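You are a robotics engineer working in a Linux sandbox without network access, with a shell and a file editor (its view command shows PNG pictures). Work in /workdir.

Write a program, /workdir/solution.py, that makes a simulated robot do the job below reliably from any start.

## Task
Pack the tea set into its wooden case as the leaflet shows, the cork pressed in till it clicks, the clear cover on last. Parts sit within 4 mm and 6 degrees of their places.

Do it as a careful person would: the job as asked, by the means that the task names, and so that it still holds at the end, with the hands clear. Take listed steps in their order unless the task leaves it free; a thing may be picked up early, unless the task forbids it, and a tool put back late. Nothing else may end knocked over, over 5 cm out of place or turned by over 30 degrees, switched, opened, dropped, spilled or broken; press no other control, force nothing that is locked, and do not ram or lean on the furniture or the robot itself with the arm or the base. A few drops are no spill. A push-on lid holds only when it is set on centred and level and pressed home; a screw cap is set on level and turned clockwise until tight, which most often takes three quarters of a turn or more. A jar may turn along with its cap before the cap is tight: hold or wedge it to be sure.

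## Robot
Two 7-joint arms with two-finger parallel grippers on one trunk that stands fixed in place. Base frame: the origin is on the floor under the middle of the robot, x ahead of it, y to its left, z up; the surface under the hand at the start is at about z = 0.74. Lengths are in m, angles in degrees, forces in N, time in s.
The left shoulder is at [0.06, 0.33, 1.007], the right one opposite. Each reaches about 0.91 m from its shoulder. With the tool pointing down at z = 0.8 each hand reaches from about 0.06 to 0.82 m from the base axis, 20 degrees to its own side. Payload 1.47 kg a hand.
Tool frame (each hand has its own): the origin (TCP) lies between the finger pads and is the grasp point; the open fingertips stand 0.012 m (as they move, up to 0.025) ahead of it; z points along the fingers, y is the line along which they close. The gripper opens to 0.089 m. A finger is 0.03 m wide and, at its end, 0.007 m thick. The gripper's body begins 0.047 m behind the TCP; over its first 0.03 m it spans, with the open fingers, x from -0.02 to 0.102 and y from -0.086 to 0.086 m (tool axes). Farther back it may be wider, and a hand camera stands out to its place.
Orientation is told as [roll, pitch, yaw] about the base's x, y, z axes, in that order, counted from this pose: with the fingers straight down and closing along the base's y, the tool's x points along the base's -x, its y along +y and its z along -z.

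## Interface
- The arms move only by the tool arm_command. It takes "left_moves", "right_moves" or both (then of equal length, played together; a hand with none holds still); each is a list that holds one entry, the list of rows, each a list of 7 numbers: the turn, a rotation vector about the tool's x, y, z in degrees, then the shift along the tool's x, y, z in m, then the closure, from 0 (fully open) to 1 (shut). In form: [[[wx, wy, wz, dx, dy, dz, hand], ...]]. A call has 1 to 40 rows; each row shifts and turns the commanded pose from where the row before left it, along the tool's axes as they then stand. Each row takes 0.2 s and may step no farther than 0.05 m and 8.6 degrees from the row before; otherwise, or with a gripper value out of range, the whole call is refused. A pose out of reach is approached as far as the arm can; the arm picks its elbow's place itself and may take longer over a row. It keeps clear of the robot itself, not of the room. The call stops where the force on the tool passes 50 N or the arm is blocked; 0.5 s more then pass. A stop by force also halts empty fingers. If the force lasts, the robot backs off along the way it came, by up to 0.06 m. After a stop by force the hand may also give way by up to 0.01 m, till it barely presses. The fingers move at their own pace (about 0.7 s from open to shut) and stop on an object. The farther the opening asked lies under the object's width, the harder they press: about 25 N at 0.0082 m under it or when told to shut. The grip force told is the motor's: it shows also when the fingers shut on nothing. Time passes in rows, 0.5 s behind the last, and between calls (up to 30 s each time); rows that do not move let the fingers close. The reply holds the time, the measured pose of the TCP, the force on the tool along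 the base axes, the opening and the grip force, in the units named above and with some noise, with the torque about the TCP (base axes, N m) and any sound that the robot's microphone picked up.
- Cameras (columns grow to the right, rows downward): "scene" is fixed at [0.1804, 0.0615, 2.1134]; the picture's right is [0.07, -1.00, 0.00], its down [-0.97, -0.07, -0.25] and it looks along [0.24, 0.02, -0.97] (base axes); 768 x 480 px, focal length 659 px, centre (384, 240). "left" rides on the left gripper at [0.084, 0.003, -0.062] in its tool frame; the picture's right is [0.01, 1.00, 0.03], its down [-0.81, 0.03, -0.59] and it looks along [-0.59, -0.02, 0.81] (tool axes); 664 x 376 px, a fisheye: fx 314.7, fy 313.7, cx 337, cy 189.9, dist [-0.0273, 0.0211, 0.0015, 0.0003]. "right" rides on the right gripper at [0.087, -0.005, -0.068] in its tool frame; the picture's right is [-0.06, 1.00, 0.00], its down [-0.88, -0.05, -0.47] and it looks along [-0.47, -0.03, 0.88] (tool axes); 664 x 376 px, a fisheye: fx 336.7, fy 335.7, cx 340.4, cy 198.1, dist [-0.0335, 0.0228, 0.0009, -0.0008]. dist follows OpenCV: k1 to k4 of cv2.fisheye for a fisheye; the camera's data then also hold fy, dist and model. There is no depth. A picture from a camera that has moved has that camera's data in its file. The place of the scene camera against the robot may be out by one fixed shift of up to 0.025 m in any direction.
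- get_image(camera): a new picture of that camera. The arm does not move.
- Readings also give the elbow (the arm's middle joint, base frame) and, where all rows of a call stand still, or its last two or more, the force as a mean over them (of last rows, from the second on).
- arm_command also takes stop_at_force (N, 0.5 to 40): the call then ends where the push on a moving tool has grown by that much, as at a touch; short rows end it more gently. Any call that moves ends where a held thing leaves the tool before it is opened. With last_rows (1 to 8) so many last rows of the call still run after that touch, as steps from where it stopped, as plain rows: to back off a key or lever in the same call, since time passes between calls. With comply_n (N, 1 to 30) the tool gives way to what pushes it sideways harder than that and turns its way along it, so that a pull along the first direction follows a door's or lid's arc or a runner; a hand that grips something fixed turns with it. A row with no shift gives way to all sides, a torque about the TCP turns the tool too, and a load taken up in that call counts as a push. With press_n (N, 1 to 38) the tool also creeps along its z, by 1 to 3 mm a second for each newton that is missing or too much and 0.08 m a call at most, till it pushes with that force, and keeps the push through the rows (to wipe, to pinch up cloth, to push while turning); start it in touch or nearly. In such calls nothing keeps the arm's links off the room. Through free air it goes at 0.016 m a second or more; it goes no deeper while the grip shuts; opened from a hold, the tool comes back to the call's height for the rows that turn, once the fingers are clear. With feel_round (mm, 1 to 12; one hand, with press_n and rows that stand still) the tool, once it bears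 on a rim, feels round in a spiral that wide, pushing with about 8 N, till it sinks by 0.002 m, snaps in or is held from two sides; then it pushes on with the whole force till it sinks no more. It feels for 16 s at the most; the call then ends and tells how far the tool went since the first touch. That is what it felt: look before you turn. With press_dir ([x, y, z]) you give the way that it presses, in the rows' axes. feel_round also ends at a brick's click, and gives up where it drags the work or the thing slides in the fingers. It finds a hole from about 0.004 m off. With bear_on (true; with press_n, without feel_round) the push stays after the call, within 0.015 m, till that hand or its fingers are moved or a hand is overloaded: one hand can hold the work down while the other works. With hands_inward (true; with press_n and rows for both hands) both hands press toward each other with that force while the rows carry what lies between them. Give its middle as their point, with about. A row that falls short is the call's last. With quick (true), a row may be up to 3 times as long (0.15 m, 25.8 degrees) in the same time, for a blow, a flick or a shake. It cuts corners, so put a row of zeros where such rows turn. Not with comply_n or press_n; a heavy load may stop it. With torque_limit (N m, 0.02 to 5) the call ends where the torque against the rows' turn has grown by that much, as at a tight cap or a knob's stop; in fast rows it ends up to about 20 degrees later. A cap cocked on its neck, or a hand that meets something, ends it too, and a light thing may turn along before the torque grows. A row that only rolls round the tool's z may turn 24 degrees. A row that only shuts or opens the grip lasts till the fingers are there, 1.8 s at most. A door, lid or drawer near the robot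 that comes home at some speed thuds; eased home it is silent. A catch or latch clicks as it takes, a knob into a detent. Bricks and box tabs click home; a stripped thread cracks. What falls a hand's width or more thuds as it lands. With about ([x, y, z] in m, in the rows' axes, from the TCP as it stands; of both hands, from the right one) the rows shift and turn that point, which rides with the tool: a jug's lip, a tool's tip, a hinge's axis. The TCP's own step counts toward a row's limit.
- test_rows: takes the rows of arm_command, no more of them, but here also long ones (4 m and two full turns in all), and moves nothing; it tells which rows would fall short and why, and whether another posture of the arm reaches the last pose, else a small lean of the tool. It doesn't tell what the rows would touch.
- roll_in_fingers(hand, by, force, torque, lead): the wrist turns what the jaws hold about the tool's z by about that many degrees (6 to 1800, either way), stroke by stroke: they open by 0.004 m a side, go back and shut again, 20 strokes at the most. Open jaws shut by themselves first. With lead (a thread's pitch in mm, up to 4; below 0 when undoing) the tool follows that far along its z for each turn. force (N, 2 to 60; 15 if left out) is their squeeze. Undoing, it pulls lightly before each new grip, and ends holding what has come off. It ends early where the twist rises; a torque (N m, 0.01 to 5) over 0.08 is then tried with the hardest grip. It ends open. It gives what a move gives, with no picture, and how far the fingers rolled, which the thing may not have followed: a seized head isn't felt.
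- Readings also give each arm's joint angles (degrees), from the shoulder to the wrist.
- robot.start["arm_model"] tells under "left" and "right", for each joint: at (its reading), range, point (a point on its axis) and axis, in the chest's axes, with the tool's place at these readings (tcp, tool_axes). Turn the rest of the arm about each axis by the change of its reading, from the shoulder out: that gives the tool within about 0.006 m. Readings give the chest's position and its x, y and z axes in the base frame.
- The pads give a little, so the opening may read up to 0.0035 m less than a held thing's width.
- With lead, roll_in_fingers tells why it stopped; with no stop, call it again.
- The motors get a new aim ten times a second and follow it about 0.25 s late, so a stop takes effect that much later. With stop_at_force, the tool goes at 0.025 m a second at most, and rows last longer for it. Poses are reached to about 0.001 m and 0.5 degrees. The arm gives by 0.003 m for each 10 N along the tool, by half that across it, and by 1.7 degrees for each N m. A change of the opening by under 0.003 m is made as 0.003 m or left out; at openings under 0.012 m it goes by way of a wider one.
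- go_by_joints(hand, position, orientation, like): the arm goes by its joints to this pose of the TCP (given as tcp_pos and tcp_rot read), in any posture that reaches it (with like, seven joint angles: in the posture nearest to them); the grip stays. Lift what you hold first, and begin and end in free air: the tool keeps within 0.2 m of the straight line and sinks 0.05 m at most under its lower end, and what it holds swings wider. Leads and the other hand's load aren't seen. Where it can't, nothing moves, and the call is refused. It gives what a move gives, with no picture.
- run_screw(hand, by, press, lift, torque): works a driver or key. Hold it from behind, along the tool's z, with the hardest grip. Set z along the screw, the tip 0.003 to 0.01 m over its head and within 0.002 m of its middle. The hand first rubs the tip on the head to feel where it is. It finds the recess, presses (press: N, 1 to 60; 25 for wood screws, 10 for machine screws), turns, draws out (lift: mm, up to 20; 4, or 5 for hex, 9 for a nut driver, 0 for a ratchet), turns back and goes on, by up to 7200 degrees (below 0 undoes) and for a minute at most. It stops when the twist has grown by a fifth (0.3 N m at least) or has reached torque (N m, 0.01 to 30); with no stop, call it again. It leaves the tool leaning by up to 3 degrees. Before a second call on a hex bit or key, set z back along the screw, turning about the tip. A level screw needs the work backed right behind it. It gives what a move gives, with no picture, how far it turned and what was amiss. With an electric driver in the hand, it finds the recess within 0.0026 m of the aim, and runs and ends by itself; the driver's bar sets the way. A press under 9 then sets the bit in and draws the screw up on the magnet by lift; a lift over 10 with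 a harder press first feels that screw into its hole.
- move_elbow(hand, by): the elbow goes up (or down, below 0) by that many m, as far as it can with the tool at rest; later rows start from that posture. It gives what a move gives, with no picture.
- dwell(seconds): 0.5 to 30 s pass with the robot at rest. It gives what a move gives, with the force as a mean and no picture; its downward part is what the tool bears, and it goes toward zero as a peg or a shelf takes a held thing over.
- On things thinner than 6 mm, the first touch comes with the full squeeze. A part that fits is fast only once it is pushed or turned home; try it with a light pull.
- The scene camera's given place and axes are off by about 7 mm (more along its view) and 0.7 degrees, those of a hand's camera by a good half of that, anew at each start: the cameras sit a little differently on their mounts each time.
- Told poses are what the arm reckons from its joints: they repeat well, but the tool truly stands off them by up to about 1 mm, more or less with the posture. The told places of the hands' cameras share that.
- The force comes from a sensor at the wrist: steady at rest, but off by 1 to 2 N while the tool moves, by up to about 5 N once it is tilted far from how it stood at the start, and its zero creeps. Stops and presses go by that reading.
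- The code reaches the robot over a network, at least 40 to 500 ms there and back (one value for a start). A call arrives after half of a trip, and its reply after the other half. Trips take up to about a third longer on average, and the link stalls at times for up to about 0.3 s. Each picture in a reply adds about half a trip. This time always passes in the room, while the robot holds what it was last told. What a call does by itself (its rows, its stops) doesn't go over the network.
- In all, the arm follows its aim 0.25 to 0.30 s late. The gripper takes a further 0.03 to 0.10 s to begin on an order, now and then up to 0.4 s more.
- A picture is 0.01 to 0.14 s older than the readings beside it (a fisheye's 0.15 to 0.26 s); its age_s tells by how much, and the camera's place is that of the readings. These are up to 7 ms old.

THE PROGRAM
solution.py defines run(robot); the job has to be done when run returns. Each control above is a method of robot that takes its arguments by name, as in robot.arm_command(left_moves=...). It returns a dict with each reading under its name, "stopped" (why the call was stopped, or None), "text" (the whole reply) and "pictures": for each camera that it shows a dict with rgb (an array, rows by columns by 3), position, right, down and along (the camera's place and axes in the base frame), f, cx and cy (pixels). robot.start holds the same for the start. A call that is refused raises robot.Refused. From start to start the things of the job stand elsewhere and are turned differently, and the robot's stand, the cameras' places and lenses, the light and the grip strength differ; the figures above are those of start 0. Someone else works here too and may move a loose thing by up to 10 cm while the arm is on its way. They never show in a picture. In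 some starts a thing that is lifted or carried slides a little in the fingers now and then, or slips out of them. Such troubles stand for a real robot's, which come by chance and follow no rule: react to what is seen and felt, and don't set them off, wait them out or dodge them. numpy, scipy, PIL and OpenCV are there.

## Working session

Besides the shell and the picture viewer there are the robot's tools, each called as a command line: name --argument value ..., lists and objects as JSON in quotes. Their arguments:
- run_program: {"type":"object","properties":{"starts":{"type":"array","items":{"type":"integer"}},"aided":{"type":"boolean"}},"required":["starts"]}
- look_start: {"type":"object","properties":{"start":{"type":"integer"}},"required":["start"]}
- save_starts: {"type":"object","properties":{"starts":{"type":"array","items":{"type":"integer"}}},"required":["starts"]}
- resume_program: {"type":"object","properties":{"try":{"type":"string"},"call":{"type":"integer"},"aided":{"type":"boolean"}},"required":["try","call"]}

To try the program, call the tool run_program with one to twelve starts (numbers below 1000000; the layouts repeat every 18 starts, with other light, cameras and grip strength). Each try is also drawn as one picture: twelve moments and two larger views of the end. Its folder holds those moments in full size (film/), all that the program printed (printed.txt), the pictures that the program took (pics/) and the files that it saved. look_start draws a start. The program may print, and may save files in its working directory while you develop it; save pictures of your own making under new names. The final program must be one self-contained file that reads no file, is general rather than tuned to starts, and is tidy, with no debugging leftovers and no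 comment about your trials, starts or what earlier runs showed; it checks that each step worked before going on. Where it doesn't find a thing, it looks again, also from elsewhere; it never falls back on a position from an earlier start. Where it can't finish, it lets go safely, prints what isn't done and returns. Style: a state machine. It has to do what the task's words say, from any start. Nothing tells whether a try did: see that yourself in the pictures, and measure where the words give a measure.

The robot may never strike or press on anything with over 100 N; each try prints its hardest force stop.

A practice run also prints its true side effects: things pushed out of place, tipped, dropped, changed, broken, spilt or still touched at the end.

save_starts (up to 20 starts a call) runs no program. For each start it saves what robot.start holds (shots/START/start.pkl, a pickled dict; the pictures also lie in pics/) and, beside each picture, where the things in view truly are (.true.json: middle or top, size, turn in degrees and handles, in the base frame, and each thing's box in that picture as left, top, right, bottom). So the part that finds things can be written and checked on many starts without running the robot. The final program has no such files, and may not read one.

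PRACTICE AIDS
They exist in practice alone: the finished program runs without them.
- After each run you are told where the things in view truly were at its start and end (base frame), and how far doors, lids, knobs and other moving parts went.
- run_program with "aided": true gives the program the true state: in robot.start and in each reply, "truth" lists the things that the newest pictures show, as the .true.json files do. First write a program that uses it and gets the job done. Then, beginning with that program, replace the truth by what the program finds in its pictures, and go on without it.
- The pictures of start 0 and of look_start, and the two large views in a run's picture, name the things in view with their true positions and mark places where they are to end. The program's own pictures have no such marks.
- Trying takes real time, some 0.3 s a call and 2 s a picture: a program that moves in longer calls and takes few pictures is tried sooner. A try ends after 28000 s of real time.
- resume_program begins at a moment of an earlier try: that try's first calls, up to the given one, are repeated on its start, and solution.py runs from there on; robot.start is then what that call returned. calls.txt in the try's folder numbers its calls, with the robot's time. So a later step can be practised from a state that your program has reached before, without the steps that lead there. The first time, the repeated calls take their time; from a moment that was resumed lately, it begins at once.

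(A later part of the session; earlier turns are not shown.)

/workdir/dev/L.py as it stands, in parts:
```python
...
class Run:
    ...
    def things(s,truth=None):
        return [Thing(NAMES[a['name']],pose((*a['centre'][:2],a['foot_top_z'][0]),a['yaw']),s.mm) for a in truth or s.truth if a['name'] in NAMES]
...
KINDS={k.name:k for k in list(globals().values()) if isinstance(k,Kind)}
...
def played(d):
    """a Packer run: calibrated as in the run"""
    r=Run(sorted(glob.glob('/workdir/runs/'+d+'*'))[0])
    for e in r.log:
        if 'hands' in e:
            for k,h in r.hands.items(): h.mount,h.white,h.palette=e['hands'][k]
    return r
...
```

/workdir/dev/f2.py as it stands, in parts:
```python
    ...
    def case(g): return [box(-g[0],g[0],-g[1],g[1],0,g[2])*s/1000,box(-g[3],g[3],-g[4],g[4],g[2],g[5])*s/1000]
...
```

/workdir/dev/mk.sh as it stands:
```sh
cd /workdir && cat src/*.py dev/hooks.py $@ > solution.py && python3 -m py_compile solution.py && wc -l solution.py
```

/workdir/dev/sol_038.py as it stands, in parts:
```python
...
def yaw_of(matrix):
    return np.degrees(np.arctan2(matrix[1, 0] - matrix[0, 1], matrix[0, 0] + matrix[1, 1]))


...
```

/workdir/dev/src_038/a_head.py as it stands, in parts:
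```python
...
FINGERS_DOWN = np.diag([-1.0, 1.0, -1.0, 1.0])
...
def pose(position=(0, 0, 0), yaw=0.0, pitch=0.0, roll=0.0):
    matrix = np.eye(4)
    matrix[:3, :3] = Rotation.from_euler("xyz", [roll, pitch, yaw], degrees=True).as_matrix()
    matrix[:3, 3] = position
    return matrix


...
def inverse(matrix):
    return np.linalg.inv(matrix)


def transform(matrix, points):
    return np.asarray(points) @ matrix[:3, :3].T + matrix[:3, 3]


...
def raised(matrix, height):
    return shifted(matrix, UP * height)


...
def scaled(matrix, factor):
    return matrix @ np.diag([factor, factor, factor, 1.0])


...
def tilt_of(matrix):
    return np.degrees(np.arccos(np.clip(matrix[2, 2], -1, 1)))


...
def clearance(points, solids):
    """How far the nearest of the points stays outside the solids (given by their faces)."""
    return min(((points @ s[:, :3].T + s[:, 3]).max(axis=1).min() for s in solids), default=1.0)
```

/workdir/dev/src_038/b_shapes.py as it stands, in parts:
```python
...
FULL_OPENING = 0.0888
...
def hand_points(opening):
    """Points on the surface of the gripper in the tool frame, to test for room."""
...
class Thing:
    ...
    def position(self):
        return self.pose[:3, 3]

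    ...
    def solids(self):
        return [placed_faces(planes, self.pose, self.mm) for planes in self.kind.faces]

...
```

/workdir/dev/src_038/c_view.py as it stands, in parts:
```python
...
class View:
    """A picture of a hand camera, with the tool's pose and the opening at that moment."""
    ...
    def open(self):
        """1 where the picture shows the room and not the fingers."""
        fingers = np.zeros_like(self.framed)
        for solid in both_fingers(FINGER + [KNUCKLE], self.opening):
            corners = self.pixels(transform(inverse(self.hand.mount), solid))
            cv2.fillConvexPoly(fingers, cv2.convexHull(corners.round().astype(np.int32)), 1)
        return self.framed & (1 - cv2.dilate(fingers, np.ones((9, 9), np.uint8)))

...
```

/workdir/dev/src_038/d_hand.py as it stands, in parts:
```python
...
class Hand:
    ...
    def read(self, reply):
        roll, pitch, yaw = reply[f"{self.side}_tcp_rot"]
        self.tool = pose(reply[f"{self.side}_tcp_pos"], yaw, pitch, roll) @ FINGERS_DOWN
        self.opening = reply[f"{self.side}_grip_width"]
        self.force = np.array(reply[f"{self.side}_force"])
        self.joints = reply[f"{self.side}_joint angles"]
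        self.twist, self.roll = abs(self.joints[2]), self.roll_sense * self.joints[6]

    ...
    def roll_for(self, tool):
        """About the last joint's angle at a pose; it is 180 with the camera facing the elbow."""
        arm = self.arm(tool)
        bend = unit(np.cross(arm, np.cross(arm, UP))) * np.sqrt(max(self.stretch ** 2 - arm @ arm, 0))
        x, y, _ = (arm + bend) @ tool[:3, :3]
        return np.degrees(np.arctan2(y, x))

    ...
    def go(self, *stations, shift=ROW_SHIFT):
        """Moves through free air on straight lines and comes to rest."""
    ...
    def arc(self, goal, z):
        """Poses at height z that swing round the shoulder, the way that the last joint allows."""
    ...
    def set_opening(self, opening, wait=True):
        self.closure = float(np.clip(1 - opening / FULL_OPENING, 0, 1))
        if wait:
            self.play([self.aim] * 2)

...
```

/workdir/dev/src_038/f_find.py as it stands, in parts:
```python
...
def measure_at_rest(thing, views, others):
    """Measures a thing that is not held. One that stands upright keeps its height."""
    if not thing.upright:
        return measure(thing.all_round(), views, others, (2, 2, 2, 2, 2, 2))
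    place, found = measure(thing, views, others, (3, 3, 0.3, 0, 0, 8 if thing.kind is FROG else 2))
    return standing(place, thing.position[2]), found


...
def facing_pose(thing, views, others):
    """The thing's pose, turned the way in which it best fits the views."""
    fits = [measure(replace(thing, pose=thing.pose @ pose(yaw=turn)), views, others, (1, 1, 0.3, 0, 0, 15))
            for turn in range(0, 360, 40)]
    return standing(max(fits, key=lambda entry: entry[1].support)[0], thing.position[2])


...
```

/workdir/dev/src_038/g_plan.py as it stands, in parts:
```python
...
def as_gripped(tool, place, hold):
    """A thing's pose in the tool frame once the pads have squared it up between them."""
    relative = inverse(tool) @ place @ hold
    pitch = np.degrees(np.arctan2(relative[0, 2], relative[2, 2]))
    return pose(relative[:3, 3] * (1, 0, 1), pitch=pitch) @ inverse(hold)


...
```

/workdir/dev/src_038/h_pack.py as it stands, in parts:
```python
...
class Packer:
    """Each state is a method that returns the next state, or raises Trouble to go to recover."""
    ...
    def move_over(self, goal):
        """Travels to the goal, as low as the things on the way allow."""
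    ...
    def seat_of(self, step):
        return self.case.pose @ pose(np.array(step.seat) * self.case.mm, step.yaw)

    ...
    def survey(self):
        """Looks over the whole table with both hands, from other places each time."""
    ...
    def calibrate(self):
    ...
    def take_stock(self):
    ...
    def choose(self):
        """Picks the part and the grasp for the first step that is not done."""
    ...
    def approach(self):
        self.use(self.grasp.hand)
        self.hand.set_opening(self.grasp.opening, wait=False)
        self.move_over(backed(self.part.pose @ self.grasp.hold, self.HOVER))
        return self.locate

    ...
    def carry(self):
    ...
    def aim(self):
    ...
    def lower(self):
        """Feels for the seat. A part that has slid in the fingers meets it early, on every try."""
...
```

```bash
cd /workdir; python3 - <<'E'
import glob,json
from PIL import Image,ImageDraw
ns=[221,223,225,235,237,239]
W=Image.new('RGB',(3*500,2*283))
for i,n in enumerate(ns):
    f=glob.glob(f'runs/039_start127/pics/{n:03d}_*.png')[0]
    j=json.load(open(f[:-4]+'.json'));print(n,j.get('position'))
    im=Image.open(f).resize((500,283));ImageDraw.Draw(im).text((4,4),str(n),fill='yellow')
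    W.paste(im,(i%3*500,i//3*283))
W.save('my/frog127.png')
E
sed -n 192,201p runs/039_start127/calls.txt; grep -l -i "broken\|crack\|shatter" runs/*/printed.txt; cat dev/drops.py | head -30; cat dev/slips.py | head -30
```

```text
221 [0.6663, 0.2556, 0.9282]
223 [0.4675, -0.1338, 0.9073]
225 [0.4665, -0.1353, 0.896]
235 [0.3576, -0.0455, 0.9913]
237 [0.5219, -0.0765, 0.9911]
239 [0.4664, 0.0817, 0.9914]
192 416.9 s arm_command
193 417.0 s get_image
194 419.6 s arm_command
195 422.1 s arm_command
196 423.4 s arm_command
197 425.1 s arm_command
198 426.8 s arm_command
199 428.1 s arm_command
200 429.8 s arm_command
201 434.1 s arm_command
from L import *
def drops(pat='020'):
  for d in sorted(glob.glob('/workdir/runs/'+pat+'*/log.pkl')):
    r=played(d.split('/')[-2]);before=[];S=[]
    for e in r.log:
        if e['call']=='note' and e['text'].startswith('DROP '): far=e['text'].split()[-1];S=[];prev=list(before)
        if e['call']=='get_image': S.append(e);before+=e.get('truth') or []
        if e['call']=='note' and e['text']=='DROPPED':
            T=[Thing(KINDS[a],p,mm) for a,p,mm in e['world']];p=T[e['part']]
            A=[a for s in S for a in s['truth'] if NAMES.get(a['name']) is p.kind]
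            a=max(A[::-1],key=lambda a:min(length(np.array(a['centre'])-b['centre']) for b in prev if b['name']==a['name'])) if A else None
            yield r,[s['n'] for s in S],T,p,a,far
if __name__=='__main__':
  ims=[];R=[]
  for r,N,T,p,a,far in drops():
    R.append('%s far %s: '%(p.kind.name,far)+(('tilt %d off %s'%(a['tilt'],(1000*transform(inverse(T[0].pose),a['centre'])).round().astype(int))) if a else 'unseen'))
    if a:
        v=max((r.view(n) for n in N),key=lambda v:sample(v.open,v.project(a['centre']+lathe((0.03,0)))).mean());c=v.project(np.array([a['centre']]))[0];k=2.6 if p.kind in(COVER,LONG,SHORT) else 1.2
        ims.append(label((255*(cv2.resize(cv2.getRectSubPix(v.rgb,(int(130*k),int(130*k)),(float(c[0]),float(c[1]))),(150,150))[::-1,::-1,::-1]/255.)**.7).astype(np.uint8).copy(),'%d %s %d'%(r.n,p.kind.name[:3],a['tilt'])))
  print('; '.join(sorted(R)));sheet(ims,8)
from L import *
for d in sorted(glob.glob('/workdir/runs/'+sys.argv[1]+'*/log.pkl')):
    s,log=pickle.load(open(d,'rb'));g=None;k=0
    for i,e in enumerate(log):
        if e['call']=='arm_command': last=e
        if e['call']=='note' and e['text'].startswith('grip') and 'world' in e: g=last;w=e['world'][e['part']];c=e['world'][0][1];k+=1
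        if 'left the tool' in str(e.get('stopped')) and g and 'side' in e:
            h=e['side'];p=np.array(e[h+'_tcp_pos']);q=np.array(g[h+'_tcp_pos'])
            A=[a for x in log[i:i+30] for a in x.get('truth') or [] if NAMES.get(a['name']) is KINDS[w[0]]]
            a=min(A,key=lambda a:length(p[:2]-a['centre'][:2])) if A else None
            print(d[14:-8],e['n'],w[0],'pick#',k,e['stack'][0],e['stopped'][11:18],'dt %.1f'%(e['t']-g['t']),'moved',(1000*(p-q)).round(0),'case d %.0f'%(1000*length(p[:2]-c[:2,3])),a and ('tilt',a['tilt'],(1000*transform(inverse(c),a['centre'])).round(0)))
```

View /workdir/my/frog127.png

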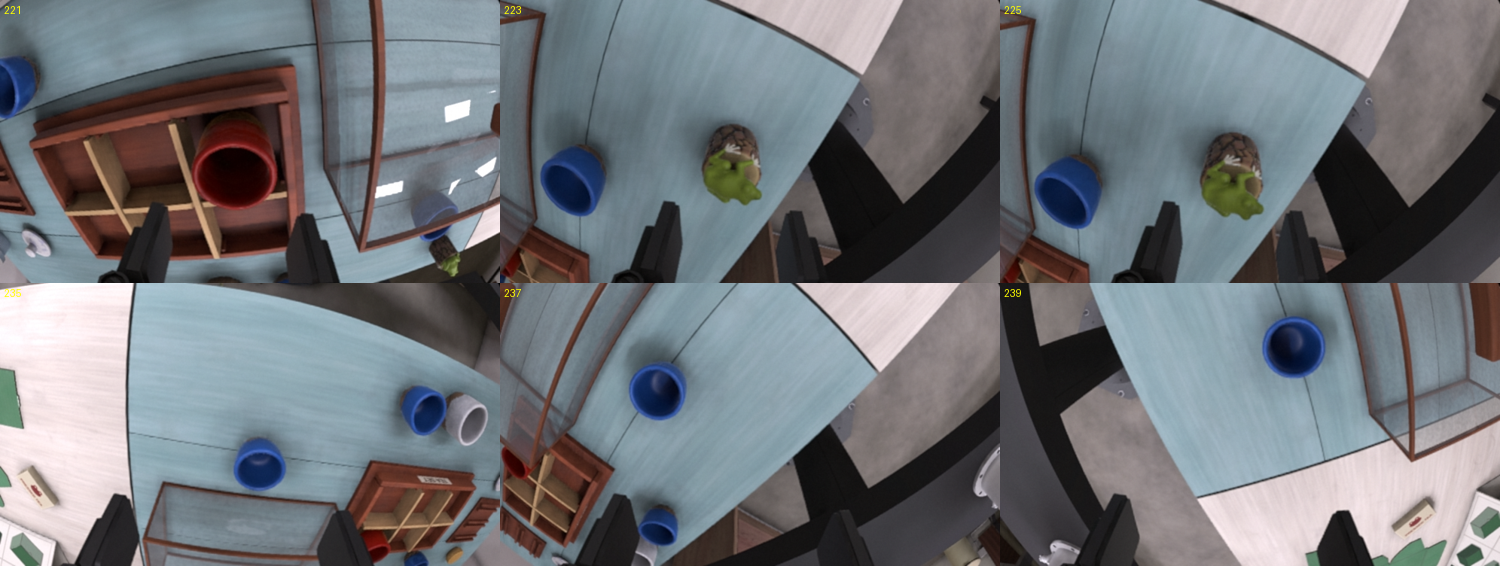

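```bash
cd /workdir; cat > solution.py <<'E'
def run(robot):
    s = robot.start
    print([l for l in s['text'].split('\n') if not l.startswith(('right', 'chest', 'left_joint', 'left_elbow', 'left_moment'))])
    for k in range(6):
        r = robot.get_image(camera='scene' if k % 2 == 0 else 'left')
        print(r.get('t'), [(a['centre'], a.get('tilt')) for a in r.get('truth', []) if 'frog' in a['name']],
              [l for l in r['text'].split('\n') if 'sound' in l.lower() or 'heard' in l.lower()])
    r = robot.dwell(seconds=2)
    print([l for l in r['text'].split('\n') if not l.startswith(('right', 'chest', 'left'))])
E
```

```text
(no output)
```

resume_program --try "039_start127" --call 200 --aided true

```text
start 127: the program ran to its end; ended at 434 s after 7 calls; force stops 0; side effects: set frog broken; picture: runs/040_start127/film.png
truly, at the start (base frame, m): long divider middle [0.519, 0.602, 0.757], turned -77.0 degrees; short divider middle [0.444, 0.584, 0.757], turned 99.0 degrees; short divider middle [0.492, 0.591, 0.757], turned 99.0 degrees; small blue cup middle [0.62, 0.458, 0.758], turned 176.0 degrees; small blue cup middle [0.368, 0.178, 0.758], turned -116.0 degrees; small blue cup middle [0.503, 0.036, 0.758], turned 71.0 degrees; white brewing mug middle [0.344, 0.259, 0.76], turned -86.0 degrees; steel infuser middle [0.336, 0.675, 0.757], turned -154.0 degrees; white mug lid middle [0.375, 0.55, 0.752], turned -44.0 degrees; small red caddy middle [0.306, 0.456, 0.762], turned 18.0 degrees; tea frog middle [0.414, -0.054, 0.764], turned -57.0 degrees; clear cover middle [0.65, 0.081, 0.796], turned -76.0 degrees; cork stopper middle [0.597, 0.632, 0.747], turned 103.0 degrees; divider rest middle [0.492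, 0.591, 0.743], turned -81.0 degrees; tea set case middle [0.515, 0.319, 0.752], turned -77.0 degrees
truly, at the end (base frame, m): long divider middle [0.517, 0.318, 0.76], turned -76.0 degrees; short divider middle [0.526, 0.283, 0.76], turned 13.0 degrees; short divider middle [0.509, 0.353, 0.76], turned 14.0 degrees; small blue cup middle [0.62, 0.458, 0.758], turned 176.0 degrees; small blue cup middle [0.368, 0.178, 0.758], turned -116.0 degrees; small blue cup middle [0.503, 0.036, 0.758], turned 71.0 degrees; white brewing mug middle [0.344, 0.259, 0.76], turned -86.0 degrees; steel infuser middle [0.336, 0.675, 0.757], turned -154.0 degrees; white mug lid middle [0.375, 0.55, 0.752], turned -44.0 degrees; small red caddy middle [0.57, 0.257, 0.772], turned -13.0 degrees; tea frog middle [-9.57, 6.051, -60.009], turned -47.0 degrees; clear cover middle [0.65, 0.081, 0.796], turned -76.0 degrees; cork stopper middle [0.597, 0.632, 0.747], turned 103.0 degrees; green mailer left front ear middle [0.52, -0.433, 0.737], turned to -0.0 degrees (shut 90.0, open 0.0); green mailer front wall middle [0.544, -0.538, 0.737], turned to 0.0 degrees (shut 90.0, open 0.0); tea set case middle [0.517, 0.318, 0.752], turned -76.0 degrees
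truly, parts that move: green mailer left front ear turns from 90 (shut) to 0 (open) degrees: -0 at the start, -0 to -0 on the way, -0 at the end; green mailer front wall turns from 90 (shut) to 0 (open) degrees: 0 at the start, 0 to 0 on the way, 0 at the end; green mailer left inner wall turns from 90 (shut) to 0 (open) degrees: -0 at the start, -0 to -0 on the way, -0 at the end; green mailer left wall top turns from 90 (shut) to 0 (open) degrees: -0 at the start, -0 to -0 on the way, -0 at the end; green mailer left outer wall turns from 90 (shut) to 0 (open) degrees: -0 at the start, -0 to -0 on the way, -0 at the end
['t: 429.8', 'left_tcp_pos: [0.4484, -0.0136, 0.9673]', 'left_tcp_rot: [0.1, 0.1, 120.4]', 'left_force: [-0.3, 0.0, -0.5]', 'left_grip_width: 0.0119', 'left_grasp_force: 0.0', "left joints allow a turn about the tool's z of: [160.0, -190.0]"]
None [([-9.57, 6.051, -60.009], 98)] []
None [([-9.57, 6.051, -60.009], 98)] []
None [([-9.57, 6.051, -60.009], 98)] []
None [([-9.57, 6.051, -60.009], 98)] []
None [([-9.57, 6.051, -60.009], 98)] []
None [([-9.57, 6.051, -60.009], 98)] []
['t: 433.8']
```

```bash
cd /workdir; cp dev/sol_038.py solution.py; ls runs/040_start127/pics | grep png
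```

```text
235_scene.png
236_left.png
237_scene.png
238_left.png
239_scene.png
240_left.png
```

```bash
cd /workdir/dev; cat L.py | head -70; cat > h1.py <<'E'
from L import *
import collections
for d in sorted(glob.glob('/workdir/runs/'+sys.argv[1]+'*/log.pkl')):
    s,log=pickle.load(open(d,'rb'))
    for i,e in enumerate(log):
        if e['call']=='note' and e['text'].startswith('grip') and 'world' in e: w=e['world'][e['part']];c=e['world'][0][1]
        if 'left the tool' in str(e.get('stopped')) and 'side' in e:
            print(d[14:-8],w[0],e['stack'][0],'tcp over table %.0f'%(1000*(e[e['side']+'_tcp_pos'][2]-c[2,3])),end=' | ')
E
python3 h1.py 0[123]; echo; ls ../runs/*/log.pkl | sed 's/..\/runs\///;s/\/log.pkl//;s/_start/:/' | tr '\n' ' ' | cut -c500-
```

```text
"""offline loader: from L import *  gives the solution's names and Run(dir)"""
import glob,pickle,json,os,sys,time
for _f in sorted(glob.glob('/workdir/src/*.py')): exec(compile(open(_f).read(),_f,'exec'))
np.set_printoptions(suppress=True,precision=3,linewidth=220)
NAMES={'long divider':LONG,'short divider':SHORT,'small blue cup':CUP,'white brewing mug':MUG,'steel infuser':INFUSER,'white mug lid':LID,'small red caddy':CADDY,'tea frog':FROG,'clear cover':COVER,'cork stopper':CORK,'tea set case':CASE}
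def true_scale(start):
    t=json.load(open(f'/workdir/shots/{start%18}/pics/000_scene.true.json'))['things']
    nom={'long divider':[195,5,28],'short divider':[128],'tea set case':[230,163,31],'divider rest':[110,125,14],'clear cover':[220.4,153.4,113]}
    a=[(x['size'][i]*1000,n) for x in t if x['name'] in nom for i,n in enumerate(nom[x['name']])]
    return (max((u-0.5)/n for u,n in a)+min((u+0.5)/n for u,n in a))/2
class Run:
    def __init__(s,d):
        s.dir=d=d if d.startswith('/') else '/workdir/runs/'+d; s.n=int(d.split('start')[-1].split('_')[0]); s.mm=true_scale(s.n)*MM
        s.start,s.log=pickle.load(open(d+'/log.pkl','rb')); s.start['pictures']=s.start['pics']
        for c,p in s.start['pics'].items(): p['rgb']=cv2.imread(f'{d}/pics/000_{c}.png')[:,:,::-1].copy()
        s.hands={h:Hand(s,h) for h in ('left','right')}
        fs=sorted([f for f in glob.glob(d+'/pics/*.png') if '/000_' not in f],key=lambda f:int(os.path.basename(f).split('_')[0]))
        s.shots=[];last=s.start;tag='';k=0;s.truth=list(s.start.get('truth') or [])
        for e in s.log:
            if e['call']=='note': tag=e['text']
            elif e['call']=='get_image':
                c=e['kw']['camera'];s.shots.append(dict(tag=tag,cam=c,file=fs[k] if k<len(fs) else None,pic=e['pics'][c],w=last.get(c+'_grip_width'),truth=e.get('truth'),stack=e['stack'],n=e['n'],last=last));k+=1
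                for a in e.get('truth') or []:
                    if tag=='survey' and not any(a['name']==b['name'] and length(np.array(a['centre'])-b['centre'])<0.005 for b in s.truth): s.truth.append(a)
            elif 't' in e: last=e
    def view(s,sh):
        if isinstance(sh,int): sh=[x for x in s.shots if x['n']==sh][0]
        v=View(s.hands[sh['cam']],dict(sh['pic'],rgb=cv2.imread(sh['file'])[:,:,::-1].copy()),sh['w']);v.shot=sh;return v
    def views(s,tag): return [s.view(x) for x in s.shots if x['tag'].startswith(tag)]
    def things(s,truth=None):
        return [Thing(NAMES[a['name']],pose((*a['centre'][:2],a['foot_top_z'][0]),a['yaw']),s.mm) for a in truth or s.truth if a['name'] in NAMES]
COL=sorted(glob.glob('/workdir/runs/00[78]_start*'),key=lambda d:int(d.split('start')[-1]))
def show(view,things=(),z=2,g=0.7,crop=None,blockers=True):
    im=cv2.resize((255*(view.rgb[:,:,::-1]/255.)**g).astype(np.uint8),None,fx=z,fy=z,interpolation=cv2.INTER_CUBIC)
    for t in things:
        for o in t.kind.outlines:
            _,px,n=Sighting(view,o,lambda x:inverse(view.camera)@scaled(t.pose,t.mm),[s for u in things if u is not t and blockers and u.kind is not COVER for s in u.solids()]).expected(0)
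            for u in (px+.5)*z-.5: cv2.circle(im,(int(u[0]*16),int(u[1]*16)),12,(0,255,255),-1,cv2.LINE_AA,4)
    if crop is not None:
        c=(view.project(things[0].points([[0,0,things[0].kind.height/2]]))[0]+.5)*z
        im=cv2.getRectSubPix(im,crop,(float(c[0]),float(c[1])))
    return im[::-1,::-1].copy()
def sheet(ims,cols,out='/workdir/my/a.png',scale=1):
    from mont import mont
    mont(out,ims,cols,scale,rot=False)
def label(im,t): cv2.putText(im,str(t),(4,16),0,0.5,(255,255,255),2);cv2.putText(im,str(t),(4,16),0,0.5,(0,0,255),1);return im
def calibrated(d):
    """Run with mounts and white from a cached truth-started calibration"""
    r=Run(d);f=r.dir+'/cal.pkl'
    if not os.path.exists(f):
        V=r.views('survey')+r.views('case')
        B={h:blended([v for v in V if v.hand is h]) for h in r.hands.values()}
        for h in B: calibrate_on_fingers(h,B[h])
        case=[t for t in r.things() if t.kind is CASE][0]
        calibrate_on_case(case,V,B)
        pickle.dump(({k:(h.mount,h.white) for k,h in r.hands.items()},case.pose,case.mm),open(f,'wb'))
    m,p,mm=pickle.load(open(f,'rb'))
    for k,h in r.hands.items(): h.mount,h.white=m[k]
    r.case=Thing(CASE,p,mm)
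    V=r.views('survey');learn_colour('table',r.case.points(lathe((150,0),(175,0),(200,0))),V);learn_colour('brown',r.case.points(lathe((20,FLOOR),(40,FLOOR))),V)
    return r
KINDS={k.name:k for k in list(globals().values()) if isinstance(k,Kind)}
KINDS['gripper']=gripper(np.eye(4),0.03).kind
def played(d):
    """a Packer run: calibrated as in the run"""
    r=Run(sorted(glob.glob('/workdir/runs/'+d+'*'))[0])
    for e in r.log:
        if 'hands' in e:
            for k,h in r.hands.items(): h.mount,h.white,h.palette=e['hands'][k]
    return r
011_start3 long divider pick tcp over table 80 | 016_start22 long divider pick tcp over table 73 | 016_start22 caddy pick tcp over table 86 | 016_start24 cover carry tcp over table 231 | 018_start30 long divider carry tcp over table 110 | 018_start35 long divider pick tcp over table 65 | 018_start35 short divider pick tcp over table 76 | 019_start32 long divider pick tcp over table 77 | 019_start38 long divider pick tcp over table 77 | 020_start36 short divider pick tcp over table 71 | 020_start41 lid pick tcp over table 75 | 021_start28 long divider pick tcp over table 70 | 025_start43 cover pick tcp over table 152 | 025_start46 cover carry tcp over table 241 | 025_start49 cup carry tcp over table 121 | 027_start59 caddy carry tcp over table 131 | 027_start70 frog back_off tcp over table 101 | 027_start74 mug pick tcp over table 81 | 030_start52 infuser _drop_carry tcp over table 294 | 034_start102 short divider pick tcp over table 77 | 034_start104 short divider pick tcp over table 77 | 034_start89 long divider carry tcp over table 111 | 034_start94 long divider carry tcp over table 111 | 034_start97 short divider carry tcp over table 110 | 034_start97 mug carry tcp over table 190 | 034_start98 infuser carry tcp over table 136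 | 035_start89 short divider pick tcp over table 76 | 
 027:70 027:71 027:74 028:51 028:52 028:53 028:54 029:51 029:52 029:53 029:54 030:51 030:52 030:53 034:100 034:101 034:102 034:103 034:104 034:89 034:94 034:95 034:96 034:97 034:98 034:99 035:89 036:89 037:89 
```

```bash
cd /workdir/dev; cat > h2.py <<'E'
from L import *
def carries(pat):
  for d in sorted(glob.glob('/workdir/runs/'+pat+'*/log.pkl')):
    s,log=pickle.load(open(d,'rb'));last={};n=None;out=[]
    for i,e in enumerate(log):
        if e['call']=='note' and e['text'].startswith('state carry'): n=e
        elif e['call']=='arm_command':
            if n and 'move_over' in e['stack'] and not e['stopped']:
                f=e
                for g in log[i+1:]:
                    if g['call']=='arm_command' and 'move_over' in g['stack']: f=g
                    else: break
                out.append((n,last[e['side']],f));n=None
            last[e['side']]=e
    yield d.split('/')[-2],out
def setup(r,n,a,b):
    P=Packer.__new__(Packer);P.things=[Thing(KINDS[k],p,mm) for k,p,mm in n['world']];P.case=P.things[0];P.part=P.things[n['part']]
    P.hands=list(r.hands.values());h=P.hand=r.hands[a['side']];h.read(a);h.aim=a['aim'].copy()
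    h.held=inverse(raised(h.aim,-0.03))@P.part.pose
    return P,h,b['aim']
if __name__=='__main__':
  seen=set()
  for name,out in list(carries('0[23]'))[::-1]:
    k=int(name.split('start')[1])%18
    if k in seen or len(out)<13 or name[:3] in('020','028','029','030'): continue
    seen.add(k);r=played(name);S=[]
    for n,a,b in out:
        P,h,goal=setup(r,n,a,b);Z=[];h.travel=lambda g,z:Z.append(z)
        if tilt_of(P.part.pose)>1: continue
        P.move_over(goal);z=Z[0];table=P.case.position[2]
        drop=z-table-(h.aim[2,3]-0.03-P.part.position[2]);why=''
        if drop>0.085:
            for nm,pts in (('h',hand_points(h.opening)[::3]),('p',transform(scaled(h.held,P.part.mm),P.part.kind.skin))):
                sw=np.concatenate([transform(t,pts) for t in h.arc(goal,z-0.01)])
                why+=''.join('/'+nm+':'+t.kind.name[:3] for t in P.others if clearance(sw,t.solids())<=0.02)
        S.append('%s%.0f%s'%(P.part.kind.name[:3],drop*1000,why))
    print(name,k,' '.join(S))
E
python3 h2.py
```

```text
Traceback (most recent call last):
  File "/workdir/dev/h2.py", line 23, in <module>
    for name,out in list(carries('0[23]'))[::-1]:
                    ~~~~^^^^^^^^^^^^^^^^^^
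  File "/workdir/dev/h2.py", line 14, in carries
    last[e['side']]=e
         ~^^^^^^^^
KeyError: 'side'
```

```bash
cd /workdir/dev; sed -i "s/elif e\['call'\]=='arm_command':/elif e['call']=='arm_command' and 'side' in e:/" h2.py; python3 h2.py
```

```text
034_start99 9 lon69 sho69 sho69 cad76 fro67 mug118/p:cov cor87/p:cad/p:fro inf78 lid88/p:inf/p:cor/p:fro cup68 cup69 cup69 cov114/p:lid
034_start98 8 lon69 sho69 sho69 cad136/p:cov fro87/p:cad mug118/p:cov cor87/p:cad inf75 inf77 lid137/p:cov cup67 cup78 cup78 cup69 cov113/p:lid
034_start97 7 lon68 sho66 sho114/p:cov cad115/p:cov fro66 mug70 mug137/p:cov cor117/p:cov inf116/p:cov lid87/p:inf cup66 cup117/p:cov cup117/p:lid cov118/p:lid
034_start96 6 lon74 sho68 sho77 cad74 fro76 mug67 cor117/p:cov inf86/p:mug lid86/p:inf/p:fro cup67 cup117/p:cov cup77 cov118/p:lid
034_start95 5 lon67 sho74 sho67 cad74 fro66 mug96/p:fro cor96/p:fro cor94/p:fro cor96/p:fro inf85 lid96/p:inf/p:fro cup116/p:lid cup75 cup116/p:lid mug116/p:lid cov125/p:lid
034_start94 4 lon66 lon74 sho67 sho68 cad75 fro67 mug87/p:cad/p:fro cor86/p:cad/p:fro inf86/p:mug lid97/p:cor cup107/p:lid cup67 cup97/p:lid/p:cor cup76 cov119/p:lid
034_start104 14 lon69 sho76 sho69 cad67 fro108/p:cov mug109/p:cov cor87/p:fro inf78 lid88/p:inf cup109/p:lid cup109/p:lid cup68 cov107/p:lid
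034_start103 13 lon69 sho69 sho69 cad66 fro68 mug68 cor87/p:fro inf108/h:cov/p:cov lid88/p:inf cup68 cup68 cup68 cup108/p:cov cov114/p:lid
034_start102 12 lon69 sho75 sho69 cad116/p:cov fro67 mug88/p:fro cor87/p:fro inf78 lid98/p:cor cup69 cup68 cup68 cov78 cov115/p:lid
034_start101 11 lon69 sho69 sho68 cad76 fro68 mug88/p:fro cor116/p:cov inf77 lid118/p:cov cup68 cup108/p:lid cup78 cov113/p:lid
034_start100 10 lon66 sho66 sho67 cad74 fro75 mug75 cor127/p:cov inf92/p:fro lid96/p:inf cup76 cup95/p:inf/p:lid cup125/p:cov cov123/p:lid
027_start74 2 lon70 sho70 sho69 cad67 fro68 mug69 cor77 inf99/p:cor lid88/p:inf/p:fro cup69 cup69 cup109/p:lid cov108/p:lid
027_start71 17 lon75 lon76 sho69 sho70 cad67 cad67 fro68 mug79 cor77 inf79 lid89/p:inf/p:fro cup70 cup79 cup69 cov108/p:lid
027_start70 16 lon69 sho69 sho70 cad67 fro67 fro70 fro90 fro90 fro90 fro89 fro90 mug88/p:fro cor77 inf109/p:cov lid98/p:cor cup69 cup68 cup69 cov111/p:lid
```

```bash
cd /workdir/dev; printf '_CAP = 215\n' > xcap.py; sh mk.sh dev/xcap.py
```

```text
2112 solution.py
```

run_program --starts '[127]' --aided true

```text
start 127: the program ran to its end; ended at 416 s after 216 calls; force stops 0; side effects: set basket is still touched; picture: runs/041_start127/film.png
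truly, at the start (base frame, m): long divider middle [0.519, 0.602, 0.757], turned -77.0 degrees; short divider middle [0.444, 0.584, 0.757], turned 99.0 degrees; short divider middle [0.492, 0.591, 0.757], turned 99.0 degrees; small blue cup middle [0.62, 0.458, 0.758], turned 176.0 degrees; small blue cup middle [0.368, 0.178, 0.758], turned -116.0 degrees; small blue cup middle [0.503, 0.036, 0.758], turned 71.0 degrees; white brewing mug middle [0.344, 0.259, 0.76], turned -86.0 degrees; steel infuser middle [0.336, 0.675, 0.757], turned -154.0 degrees; white mug lid middle [0.375, 0.55, 0.752], turned -44.0 degrees; small red caddy middle [0.306, 0.456, 0.762], turned 18.0 degrees; tea frog middle [0.414, -0.054, 0.764], turned -57.0 degrees; clear cover middle [0.65, 0.081, 0.796], turned -76.0 degrees; cork stopper middle [0.597, 0.632, 0.747], turned 103.0 degrees; divider rest middle [0.492, 0.591, 0.743], turned -81.0 degrees; tea set case middle [0.515, 0.319, 0.752], turned -77.0 degrees
truly, at the end (base frame, m): long divider middle [0.517, 0.318, 0.76], turned -76.0 degrees; short divider middle [0.525, 0.283, 0.76], turned 14.0 degrees; short divider middle [0.508, 0.353, 0.76], turned 14.0 degrees; small blue cup middle [0.368, 0.178, 0.758], turned -116.0 degrees; small blue cup middle [0.503, 0.036, 0.758], turned 71.0 degrees; white brewing mug middle [0.534, 0.397, 0.77], turned -58.0 degrees; steel infuser middle [0.337, 0.676, 0.787], turned -154.0 degrees; white mug lid middle [0.375, 0.55, 0.752], turned -44.0 degrees; small red caddy middle [0.569, 0.257, 0.772], turned -12.0 degrees; tea frog middle [0.551, 0.327, 0.774], turned -76.0 degrees; clear cover middle [0.65, 0.081, 0.796], turned -76.0 degrees; cork stopper middle [0.569,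 0.257, 0.802], turned 72.0 degrees; divider rest middle [0.492, 0.591, 0.743], turned -81.0 degrees; green mailer left front ear middle [0.52, -0.433, 0.737], turned to -0.0 degrees (shut 90.0, open 0.0); green mailer front wall middle [0.544, -0.538, 0.737], turned to 0.0 degrees (shut 90.0, open 0.0); tea set case middle [0.516, 0.318, 0.752], turned -76.0 degrees
truly, parts that move: green mailer left front ear turns from 90 (shut) to 0 (open) degrees: -0 at the start, -0 to -0 on the way, -0 at the end; green mailer front wall turns from 90 (shut) to 0 (open) degrees: 0 at the start, 0 to 0 on the way, 0 at the end; green mailer left inner wall turns from 90 (shut) to 0 (open) degrees: -0 at the start, -0 to -0 on the way, -0 at the end; green mailer left wall top turns from 90 (shut) to 0 (open) degrees: -0 at the start, -0 to -0 on the way, -0 at the end
EXC RuntimeError('call cap') [('carry', 1894), ('move_over', 1553), ('travel', 760), ('go', 711), ('play', 684), ('call', 2079)]
```

```bash
cd /workdir/dev; cp sol_038.py ../solution.py; python3 lg.py 041_start127 'TROUBLE|plan|FALLEN' | cut -c1-120; sed "s/carries('0\[23\]')/carries('041')/; s/len(out)<13/len(out)<1/" h2.py > h3.py; python3 h3.py; python3 h1.py 041; python3 - <<'E'
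from L import *
r=played('041_start127')
e=[e for e in r.log if 'world' in e and e['text'].startswith('state carry')][-1]
print();print(e['text'])
for k,p,mm in e['world']: print(k,p[:3,3],round(yaw_of(p)),round(tilt_of(p)))
print([(a['centre'],a['yaw'],a['size']) for x in r.log for a in x.get('truth') or [] if a['name']=='leaflet'][:1])
E
```

```text
== 041_start127
46 plan long divider 2.6  
71 plan short divider 2.1  
97 plan short divider 2.1  
123 plan caddy 1.1  
142 plan frog 2.2  
160 plan mug 1.3  
178 plan cork 1.8  
208 plan infuser 1.6  
041_start127 1 lon74 sho67 sho67 cad73 fro126/p:cov mug96/p:fro cor96/p:fro

state carry infuser
case [0.515 0.317 0.736] -76 0
leaflet [0.735 0.325 0.736] -78 0
caddy [0.569 0.256 0.745] -31 0
infuser [0.337 0.676 0.736] 0 0
mug [0.534 0.397 0.745] 29 0
cork [0.57  0.257 0.791] -31 0
long divider [0.515 0.317 0.745] 104 0
cup [0.503 0.035 0.736] 0 0
cup [0.62  0.458 0.736] 0 0
frog [0.55  0.327 0.745] -76 0
lid [0.375 0.55  0.736] 0 0
cover [0.649 0.081 0.736] 104 0
cup [0.368 0.178 0.736] 0 0
short divider [0.507 0.353 0.745] 14 0
short divider [0.525 0.283 0.745] 14 0
divider rest [0.492 0.592 0.736] 99 0
[([0.83, 0.343, 0.868], -76.0, [0.42, 0.193, 0.265])]
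```

```bash
cd /workdir/dev; cat ../runs/039_start127/pics/223_left.json | tr -d ' \n' | cut -c1-400; echo; sed -n 1,200p ../src/c_view.py | grep -n -A22 "^class View"; cat > emu.py <<'E'
"""replays the survey of a tidy run from its pictures"""
from L import *
import L
L.note=lambda *a,**k:None
class Fake:
    Refused=KeyError
    def __init__(s,d,ref):
        s.start=Run(ref).start;s.state=dict(s.start)
        s.files=sorted(f for f in glob.glob(f'/workdir/runs/{d}/pics/*.png') if '/000_' not in f)
    def pic(s,f):
        j=json.load(open(f[:-4]+'.json'));c=f[:-4].split('_')[-1]
        return dict(s.start['pictures'][c],**j,rgb=cv2.imread(f)[:,:,::-1].copy())
    def get_image(s,camera):
        f=s.files.pop(0);assert camera in f,f
        return {'pictures':{camera:s.pic(f)}}
    def put(s,h,T):
        s.state[h.side+'_tcp_pos']=T[:3,3].copy();s.state[h.side+'_tcp_rot']=Rotation.from_matrix((T@FINGERS_DOWN)[:3,:3]).as_euler('xyz',degrees=True)
        s.state[h.side+'_grip_width']=(1-h.closure)*FULL_OPENING;s.state[h.side+'_joint angles']=[0]*6+[h.roll_sense*h.roll_for(T)]
        return dict(s.state,text='',stopped=None)
    def arm_command(s,**k):
        h=sys._getframe(1).f_locals['self'];return s.put(h,h.aim)
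    def go_by_joints(s,hand,position,orientation,like):
        h=sys._getframe(1).f_locals['self'];return s.put(h,pose(position,orientation[2])@FINGERS_DOWN)
F=Fake('039_start127','041_start127');P=Packer(F);P.survey();P.calibrate();P.take_stock()
for t in P.things: print(t.kind.name,t.position,round(yaw_of(t.pose)),end='; ')
for st in P.steps[:4]:
    t=next(t for t in P.things if t.kind is st.kind and t not in P.packed);t.pose=P.seat_of(st);st.thing=t;st.done=True
P.choose();g=P.grasp;h=g.hand;P.approach();print('\n',h.side,yaw_of(h.aim@FINGERS_DOWN))
v=View(h,F.pic('/workdir/runs/039_start127/pics/225_left.png'),0.048);print('real',v.tool[:3,3],yaw_of(v.tool@FINGERS_DOWN))
for n in (223,225):
    v=View(h,F.pic(f'/workdir/runs/039_start127/pics/{n}_left.png'),0.048)
    P.part.pose=facing_pose(P.part,[v],P.others);P.part.pose,f=measure_at_rest(P.part,[v],P.others);print(yaw_of(P.part.pose),f.support)
h.go(P.part.pose@g.hold);h.set_opening(g.width);h.held=as_gripped(h.tool,P.part.pose,g.hold);h.go(raised(h.aim,.03))
h.travel=lambda goal,z:print('z',z,'goal yaw',yaw_of(goal@FINGERS_DOWN),[(t[:2,3].round(3).tolist(),round(yaw_of(t@FINGERS_DOWN))) for t in h.arc(goal,z)])
P.carry()
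E
python3 emu.py
```

```text
{"position":[0.4675,-0.1338,0.9073],"right":[-0.7771,-0.6291,0.0162],"down":[-0.5536,0.6956,0.4579],"along":[-0.2994,0.3469,-0.8888],"f":351.5,"cx":326.2,"cy":191.8,"fy":350.4,"dist":[-0.029,0.0115,-0.0008,-0.0002],"model":"fisheye","age_s":0.221}

23:class View:
24-    """A picture of a hand camera, with the tool's pose and the opening at that moment."""
25-
26-    def __init__(self, hand, picture, opening):
27-        self.hand, self.opening = hand, opening
28-        self.rgb = np.asarray(picture["rgb"])
29-        self.tool = camera_pose(picture) @ inverse(hand.told_mount)
30-        self.focal = np.array([picture["f"], picture["fy"]])
31-        self.centre = np.array([picture["cx"], picture["cy"]]) - 0.5
32-        self.distortion = np.r_[np.asarray(picture["dist"])[::-1], 1.0]
33-
34-    @property
35-    def camera(self):
36-        return self.tool @ self.hand.mount
37-
38-    def pixels(self, points):
39-        """Where points in the camera's frame show in the picture."""
40-        aside = np.hypot(points[..., 0], points[..., 1]) + 1e-12
41-        angle = np.arctan2(aside, points[..., 2])
42-        bent = angle * np.polyval(self.distortion, angle ** 2)
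43-        return points[..., :2] * (bent / aside)[..., None] * self.focal + self.centre
44-
45-    def project(self, points):
case [0.515 0.319 0.736] -77; leaflet [0.735 0.325 0.736] -75; caddy [0.307 0.455 0.736] 0; infuser [0.337 0.675 0.736] 0; cork [0.597 0.632 0.736] 0; long divider [0.519 0.602 0.743] 103; mug [0.344 0.259 0.736] 0; cup [0.503 0.035 0.736] 0; cup [0.62  0.458 0.736] 0; frog [ 0.414 -0.055  0.736] -57; cup [0.368 0.178 0.736] 0; lid [0.375 0.55  0.736] 0; cover [0.649 0.082 0.736] 104; short divider [0.492 0.591 0.743] 99; short divider [0.444 0.583 0.743] 99; divider rest [0.492 0.591 0.736] 99; 
 left 123.40908720616623
real [ 0.414 -0.055  0.83 ] 122.42269278913464
-57.52194416524026 0.863013698630137
-57.38886973479534 0.8133333333333334
z 0.9062133260278235 goal yaw 103.4969398703371 [([0.414, -0.055], 123), ([0.437, -0.028], 121), ([0.459, 0.001], 119), ([0.478, 0.03], 118), ([0.496, 0.061], 116), ([0.51, 0.093], 115), ([0.523, 0.125], 113), ([0.533, 0.158], 111), ([0.541, 0.192], 110), ([0.547, 0.226], 108), ([0.55, 0.26], 107), ([0.551, 0.294], 105), ([0.55, 0.328], 103)]
```

```bash
cd /workdir; cat > solution.py <<'E'
def run(robot):
    s = robot.start
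    print([l for l in s['text'].split('\n') if not l.startswith(('right', 'chest', 'left_joint', 'left_elbow', 'left_moment'))])
    print([(a['centre'], a.get('tilt')) for a in s.get('truth', []) if 'frog' in a['name']])
    for k in range(14):
        r = robot.get_image(camera='left' if k % 2 == 0 else 'scene')
        print([(a['centre'], a.get('tilt')) for a in r.get('truth', []) if 'frog' in a['name']], end=' ')
E
```

```text
(no output)
```

resume_program --try "039_start127" --call 198 --aided true

```text
start 127: the program ran to its end; ended at 430 s after 14 calls; force stops 0; side effects: set frog broken; picture: runs/042_start127/film.png
truly, at the start (base frame, m): long divider middle [0.519, 0.602, 0.757], turned -77.0 degrees; short divider middle [0.444, 0.584, 0.757], turned 99.0 degrees; short divider middle [0.492, 0.591, 0.757], turned 99.0 degrees; small blue cup middle [0.62, 0.458, 0.758], turned 176.0 degrees; small blue cup middle [0.368, 0.178, 0.758], turned -116.0 degrees; small blue cup middle [0.503, 0.036, 0.758], turned 71.0 degrees; white brewing mug middle [0.344, 0.259, 0.76], turned -86.0 degrees; steel infuser middle [0.336, 0.675, 0.757], turned -154.0 degrees; white mug lid middle [0.375, 0.55, 0.752], turned -44.0 degrees; small red caddy middle [0.306, 0.456, 0.762], turned 18.0 degrees; tea frog middle [0.414, -0.054, 0.764], turned -57.0 degrees; clear cover middle [0.65, 0.081, 0.796], turned -76.0 degrees; cork stopper middle [0.597, 0.632, 0.747], turned 103.0 degrees; divider rest middle [0.492, 0.591, 0.743], turned -81.0 degrees; tea set case middle [0.515, 0.319, 0.752], turned -77.0 degrees
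truly, at the end (base frame, m): long divider middle [0.517, 0.318, 0.76], turned -76.0 degrees; short divider middle [0.526, 0.283, 0.76], turned 13.0 degrees; short divider middle [0.509, 0.353, 0.76], turned 14.0 degrees; small blue cup middle [0.62, 0.458, 0.758], turned 176.0 degrees; small blue cup middle [0.368, 0.178, 0.758], turned -116.0 degrees; small blue cup middle [0.503, 0.036, 0.758], turned 71.0 degrees; white brewing mug middle [0.344, 0.259, 0.76], turned -86.0 degrees; steel infuser middle [0.336, 0.675, 0.757], turned -154.0 degrees; white mug lid middle [0.375, 0.55, 0.752], turned -44.0 degrees; small red caddy middle [0.57, 0.257, 0.772], turned -13.0 degrees; tea frog middle [-9.57, 6.051, -60.009], turned -47.0 degrees; clear cover middle [0.65, 0.081, 0.796], turned -76.0 degrees; cork stopper middle [0.597, 0.632, 0.747], turned 103.0 degrees; green mailer left front ear middle [0.52, -0.433, 0.737], turned to -0.0 degrees (shut 90.0, open 0.0); tea set case middle [0.517, 0.318, 0.752], turned -76.0 degrees; green mailer left inner wall middle [0.58, -0.329, 0.737], turned to -0.0 degrees (shut 90.0, open 0.0)
truly, parts that move: green mailer left front ear turns from 90 (shut) to 0 (open) degrees: -0 at the start, -0 to -0 on the way, -0 at the end; green mailer front wall turns from 90 (shut) to 0 (open) degrees: 0 at the start, 0 to 0 on the way, 0 at the end; green mailer left inner wall turns from 90 (shut) to 0 (open) degrees: -0 at the start, -0 to -0 on the way, -0 at the end; green mailer left wall top turns from 90 (shut) to 0 (open) degrees: -0 at the start, -0 to -0 on the way, -0 at the end; green mailer left outer wall turns from 90 (shut) to 0 (open) degrees: -0 at the start, -0 to -0 on the way, -0 at the end
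['t: 426.8', 'left_tcp_pos: [0.4486, -0.0137, 0.907]', 'left_tcp_rot: [0.0, 0.1, 120.2]', 'left_force: [0.0, -0.3, -0.3]', 'left_grip_width: 0.0', 'left_grasp_force: 17.7', "left joints allow a turn about the tool's z of: [190.0, -190.0]", 'stopped in row 5 (left hand): the held thing left the tool; the commanded pose is now the measured one']
[([0.266, -0.129, 0.067], 102)]
[([-9.57, 6.051, -60.009], 98)] [([-9.57, 6.051, -60.009], 98)] [([-9.57, 6.051, -60.009], 98)] [([-9.57, 6.051, -60.009], 98)] [([-9.57, 6.051, -60.009], 98)] [([-9.57, 6.051, -60.009], 98)] [([-9.57, 6.051, -60.009], 98)] [([-9.57, 6.051, -60.009], 98)] [([-9.57, 6.051, -60.009], 98)] [([-9.57, 6.051, -60.009], 98)] [([-9.57, 6.051, -60.009], 98)] [([-9.57, 6.051, -60.009], 98)] [([-9.57, 6.051, -60.009], 98)] [([-9.57, 6.051, -60.009], 98)]
```

```bash
cd /workdir; cp dev/sol_038.py solution.py; ls runs/042_start127/pics | grep png | tr '\n' ' '; tail -14 runs/042_start127/calls.txt | awk '{printf "%s ", $2}'
```

```text
233_left.png 234_scene.png 235_left.png 236_scene.png 237_left.png 238_scene.png 239_left.png 240_scene.png 241_left.png 242_scene.png 243_left.png 244_scene.png 245_left.png 246_scene.png 426.9 427.1 427.4 427.6 427.9 428.1 428.3 428.5 428.8 429.0 429.3 429.5 429.7 430.0 
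```

```bash
cd /workdir; grep -c go_by runs/03[89]*/calls.txt | sed 's/runs.03._start//;s/.calls.txt//' | tr '\n' ' '; echo; grep -B4 -A5 go_by runs/039_start118/calls.txt | awk '{printf "%s:%s%s ", $1,$2,($4=="get_image"?"i":($4=="go_by_joints"?"J":""))}'; echo; python3 - <<'E'
import glob,json
from PIL import Image,ImageDraw
W=Image.new('RGB',(4*360,3*204))
for i,s in enumerate(range(117,129)):
    f=sorted(glob.glob(f'/workdir/runs/039_start{s}/pics/*.png'))[-1]
    if s==127: f=sorted(glob.glob('/workdir/runs/039_start122/pics/*.png'))[-5];s='122 review'
    im=Image.open(f).resize((360,204));ImageDraw.Draw(im).text((4,4),str(s),fill='yellow')
    W.paste(im,(i%4*360,i//4*204))
W.save('/workdir/my/end039.png')
print(' '.join('%s%s(%d,%d,%d)'%(f.split('/')[-1][:3],f.split('_')[-1][0],*[100*v for v in json.load(open(f))['position']]) for f in sorted(glob.glob('runs/039_start118/pics/*t.json'))[18:75]))
E
```

```text
105:3 106:1 107:4 108:4 109:2 110:2 111:2 112:1 113:1 114:2 115:2 116:2 117:1 118:4 119:2 120:3 121:1 122:4 123:3 124:2 125:5 126:3 127:2 128:2 
37:71.2i 38:76.0 39:76.3i 40:83.4 41:85.7J 42:90.7 43:91.0i 44:95.7 45:96.0i 46:100.7 47:101.0i 48:140.0 49:142.2 50:144.8J 51:146.0 52:148.0 53:151.2 54:153.0J 55:156.4 56:157.5 57:157.8i 58:160.1 59:161.2 --: 197:437.1 198:439.1 199:439.4i 200:448.6 201:450.5J 202:455.6 203:455.8i 204:457.2 205:457.6i 206:458.9 
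074l(55,43,107) 077l(56,32,107) 080l(70,47,92) 082l(70,47,88) 090l(59,21,92) 091r(71,-18,95) 094l(59,21,90) 095r(71,-18,95) 105l(59,21,92) 106r(71,-18,95) 110l(61,44,92) 112l(61,44,88) 120l(66,2,92) 121r(53,-26,95) 123l(67,2,89) 124r(53,-26,95) 137l(67,2,91) 138r(53,-26,95) 142l(65,45,92) 144l(65,45,88) 152l(69,9,92) 153r(56,-19,94) 155l(69,9,90) 156r(56,-19,94) 171l(69,9,92) 172r(56,-19,94) 175l(42,-5,92) 178l(42,-5,89) 184l(64,-5,93) 186l(63,-5,91) 193l(64,-5,93) 195l(48,17,91) 197l(48,17,90) 204l(68,5,92) 206l(68,5,90) 214l(68,6,93) 216l(52,31,92) 218l(52,31,89) 224l(66,7,93) 226l(66,7,91) 233l(66,7,93) 238r(46,-7,90) 240r(46,-7,86) 246r(66,5,96) 248r(66,5,91) 256r(65,5,96) 270l(78,-5,93) 272l(78,-5,89) 278l(69,10,95) 280l(69,10,93) 289l(69,10,95) 291l(53,22,91) 293l(53,22,87) 302l(50,30,97) 304l(62,18,97) 307l(46,14,97) 309l(54,16,92)
```

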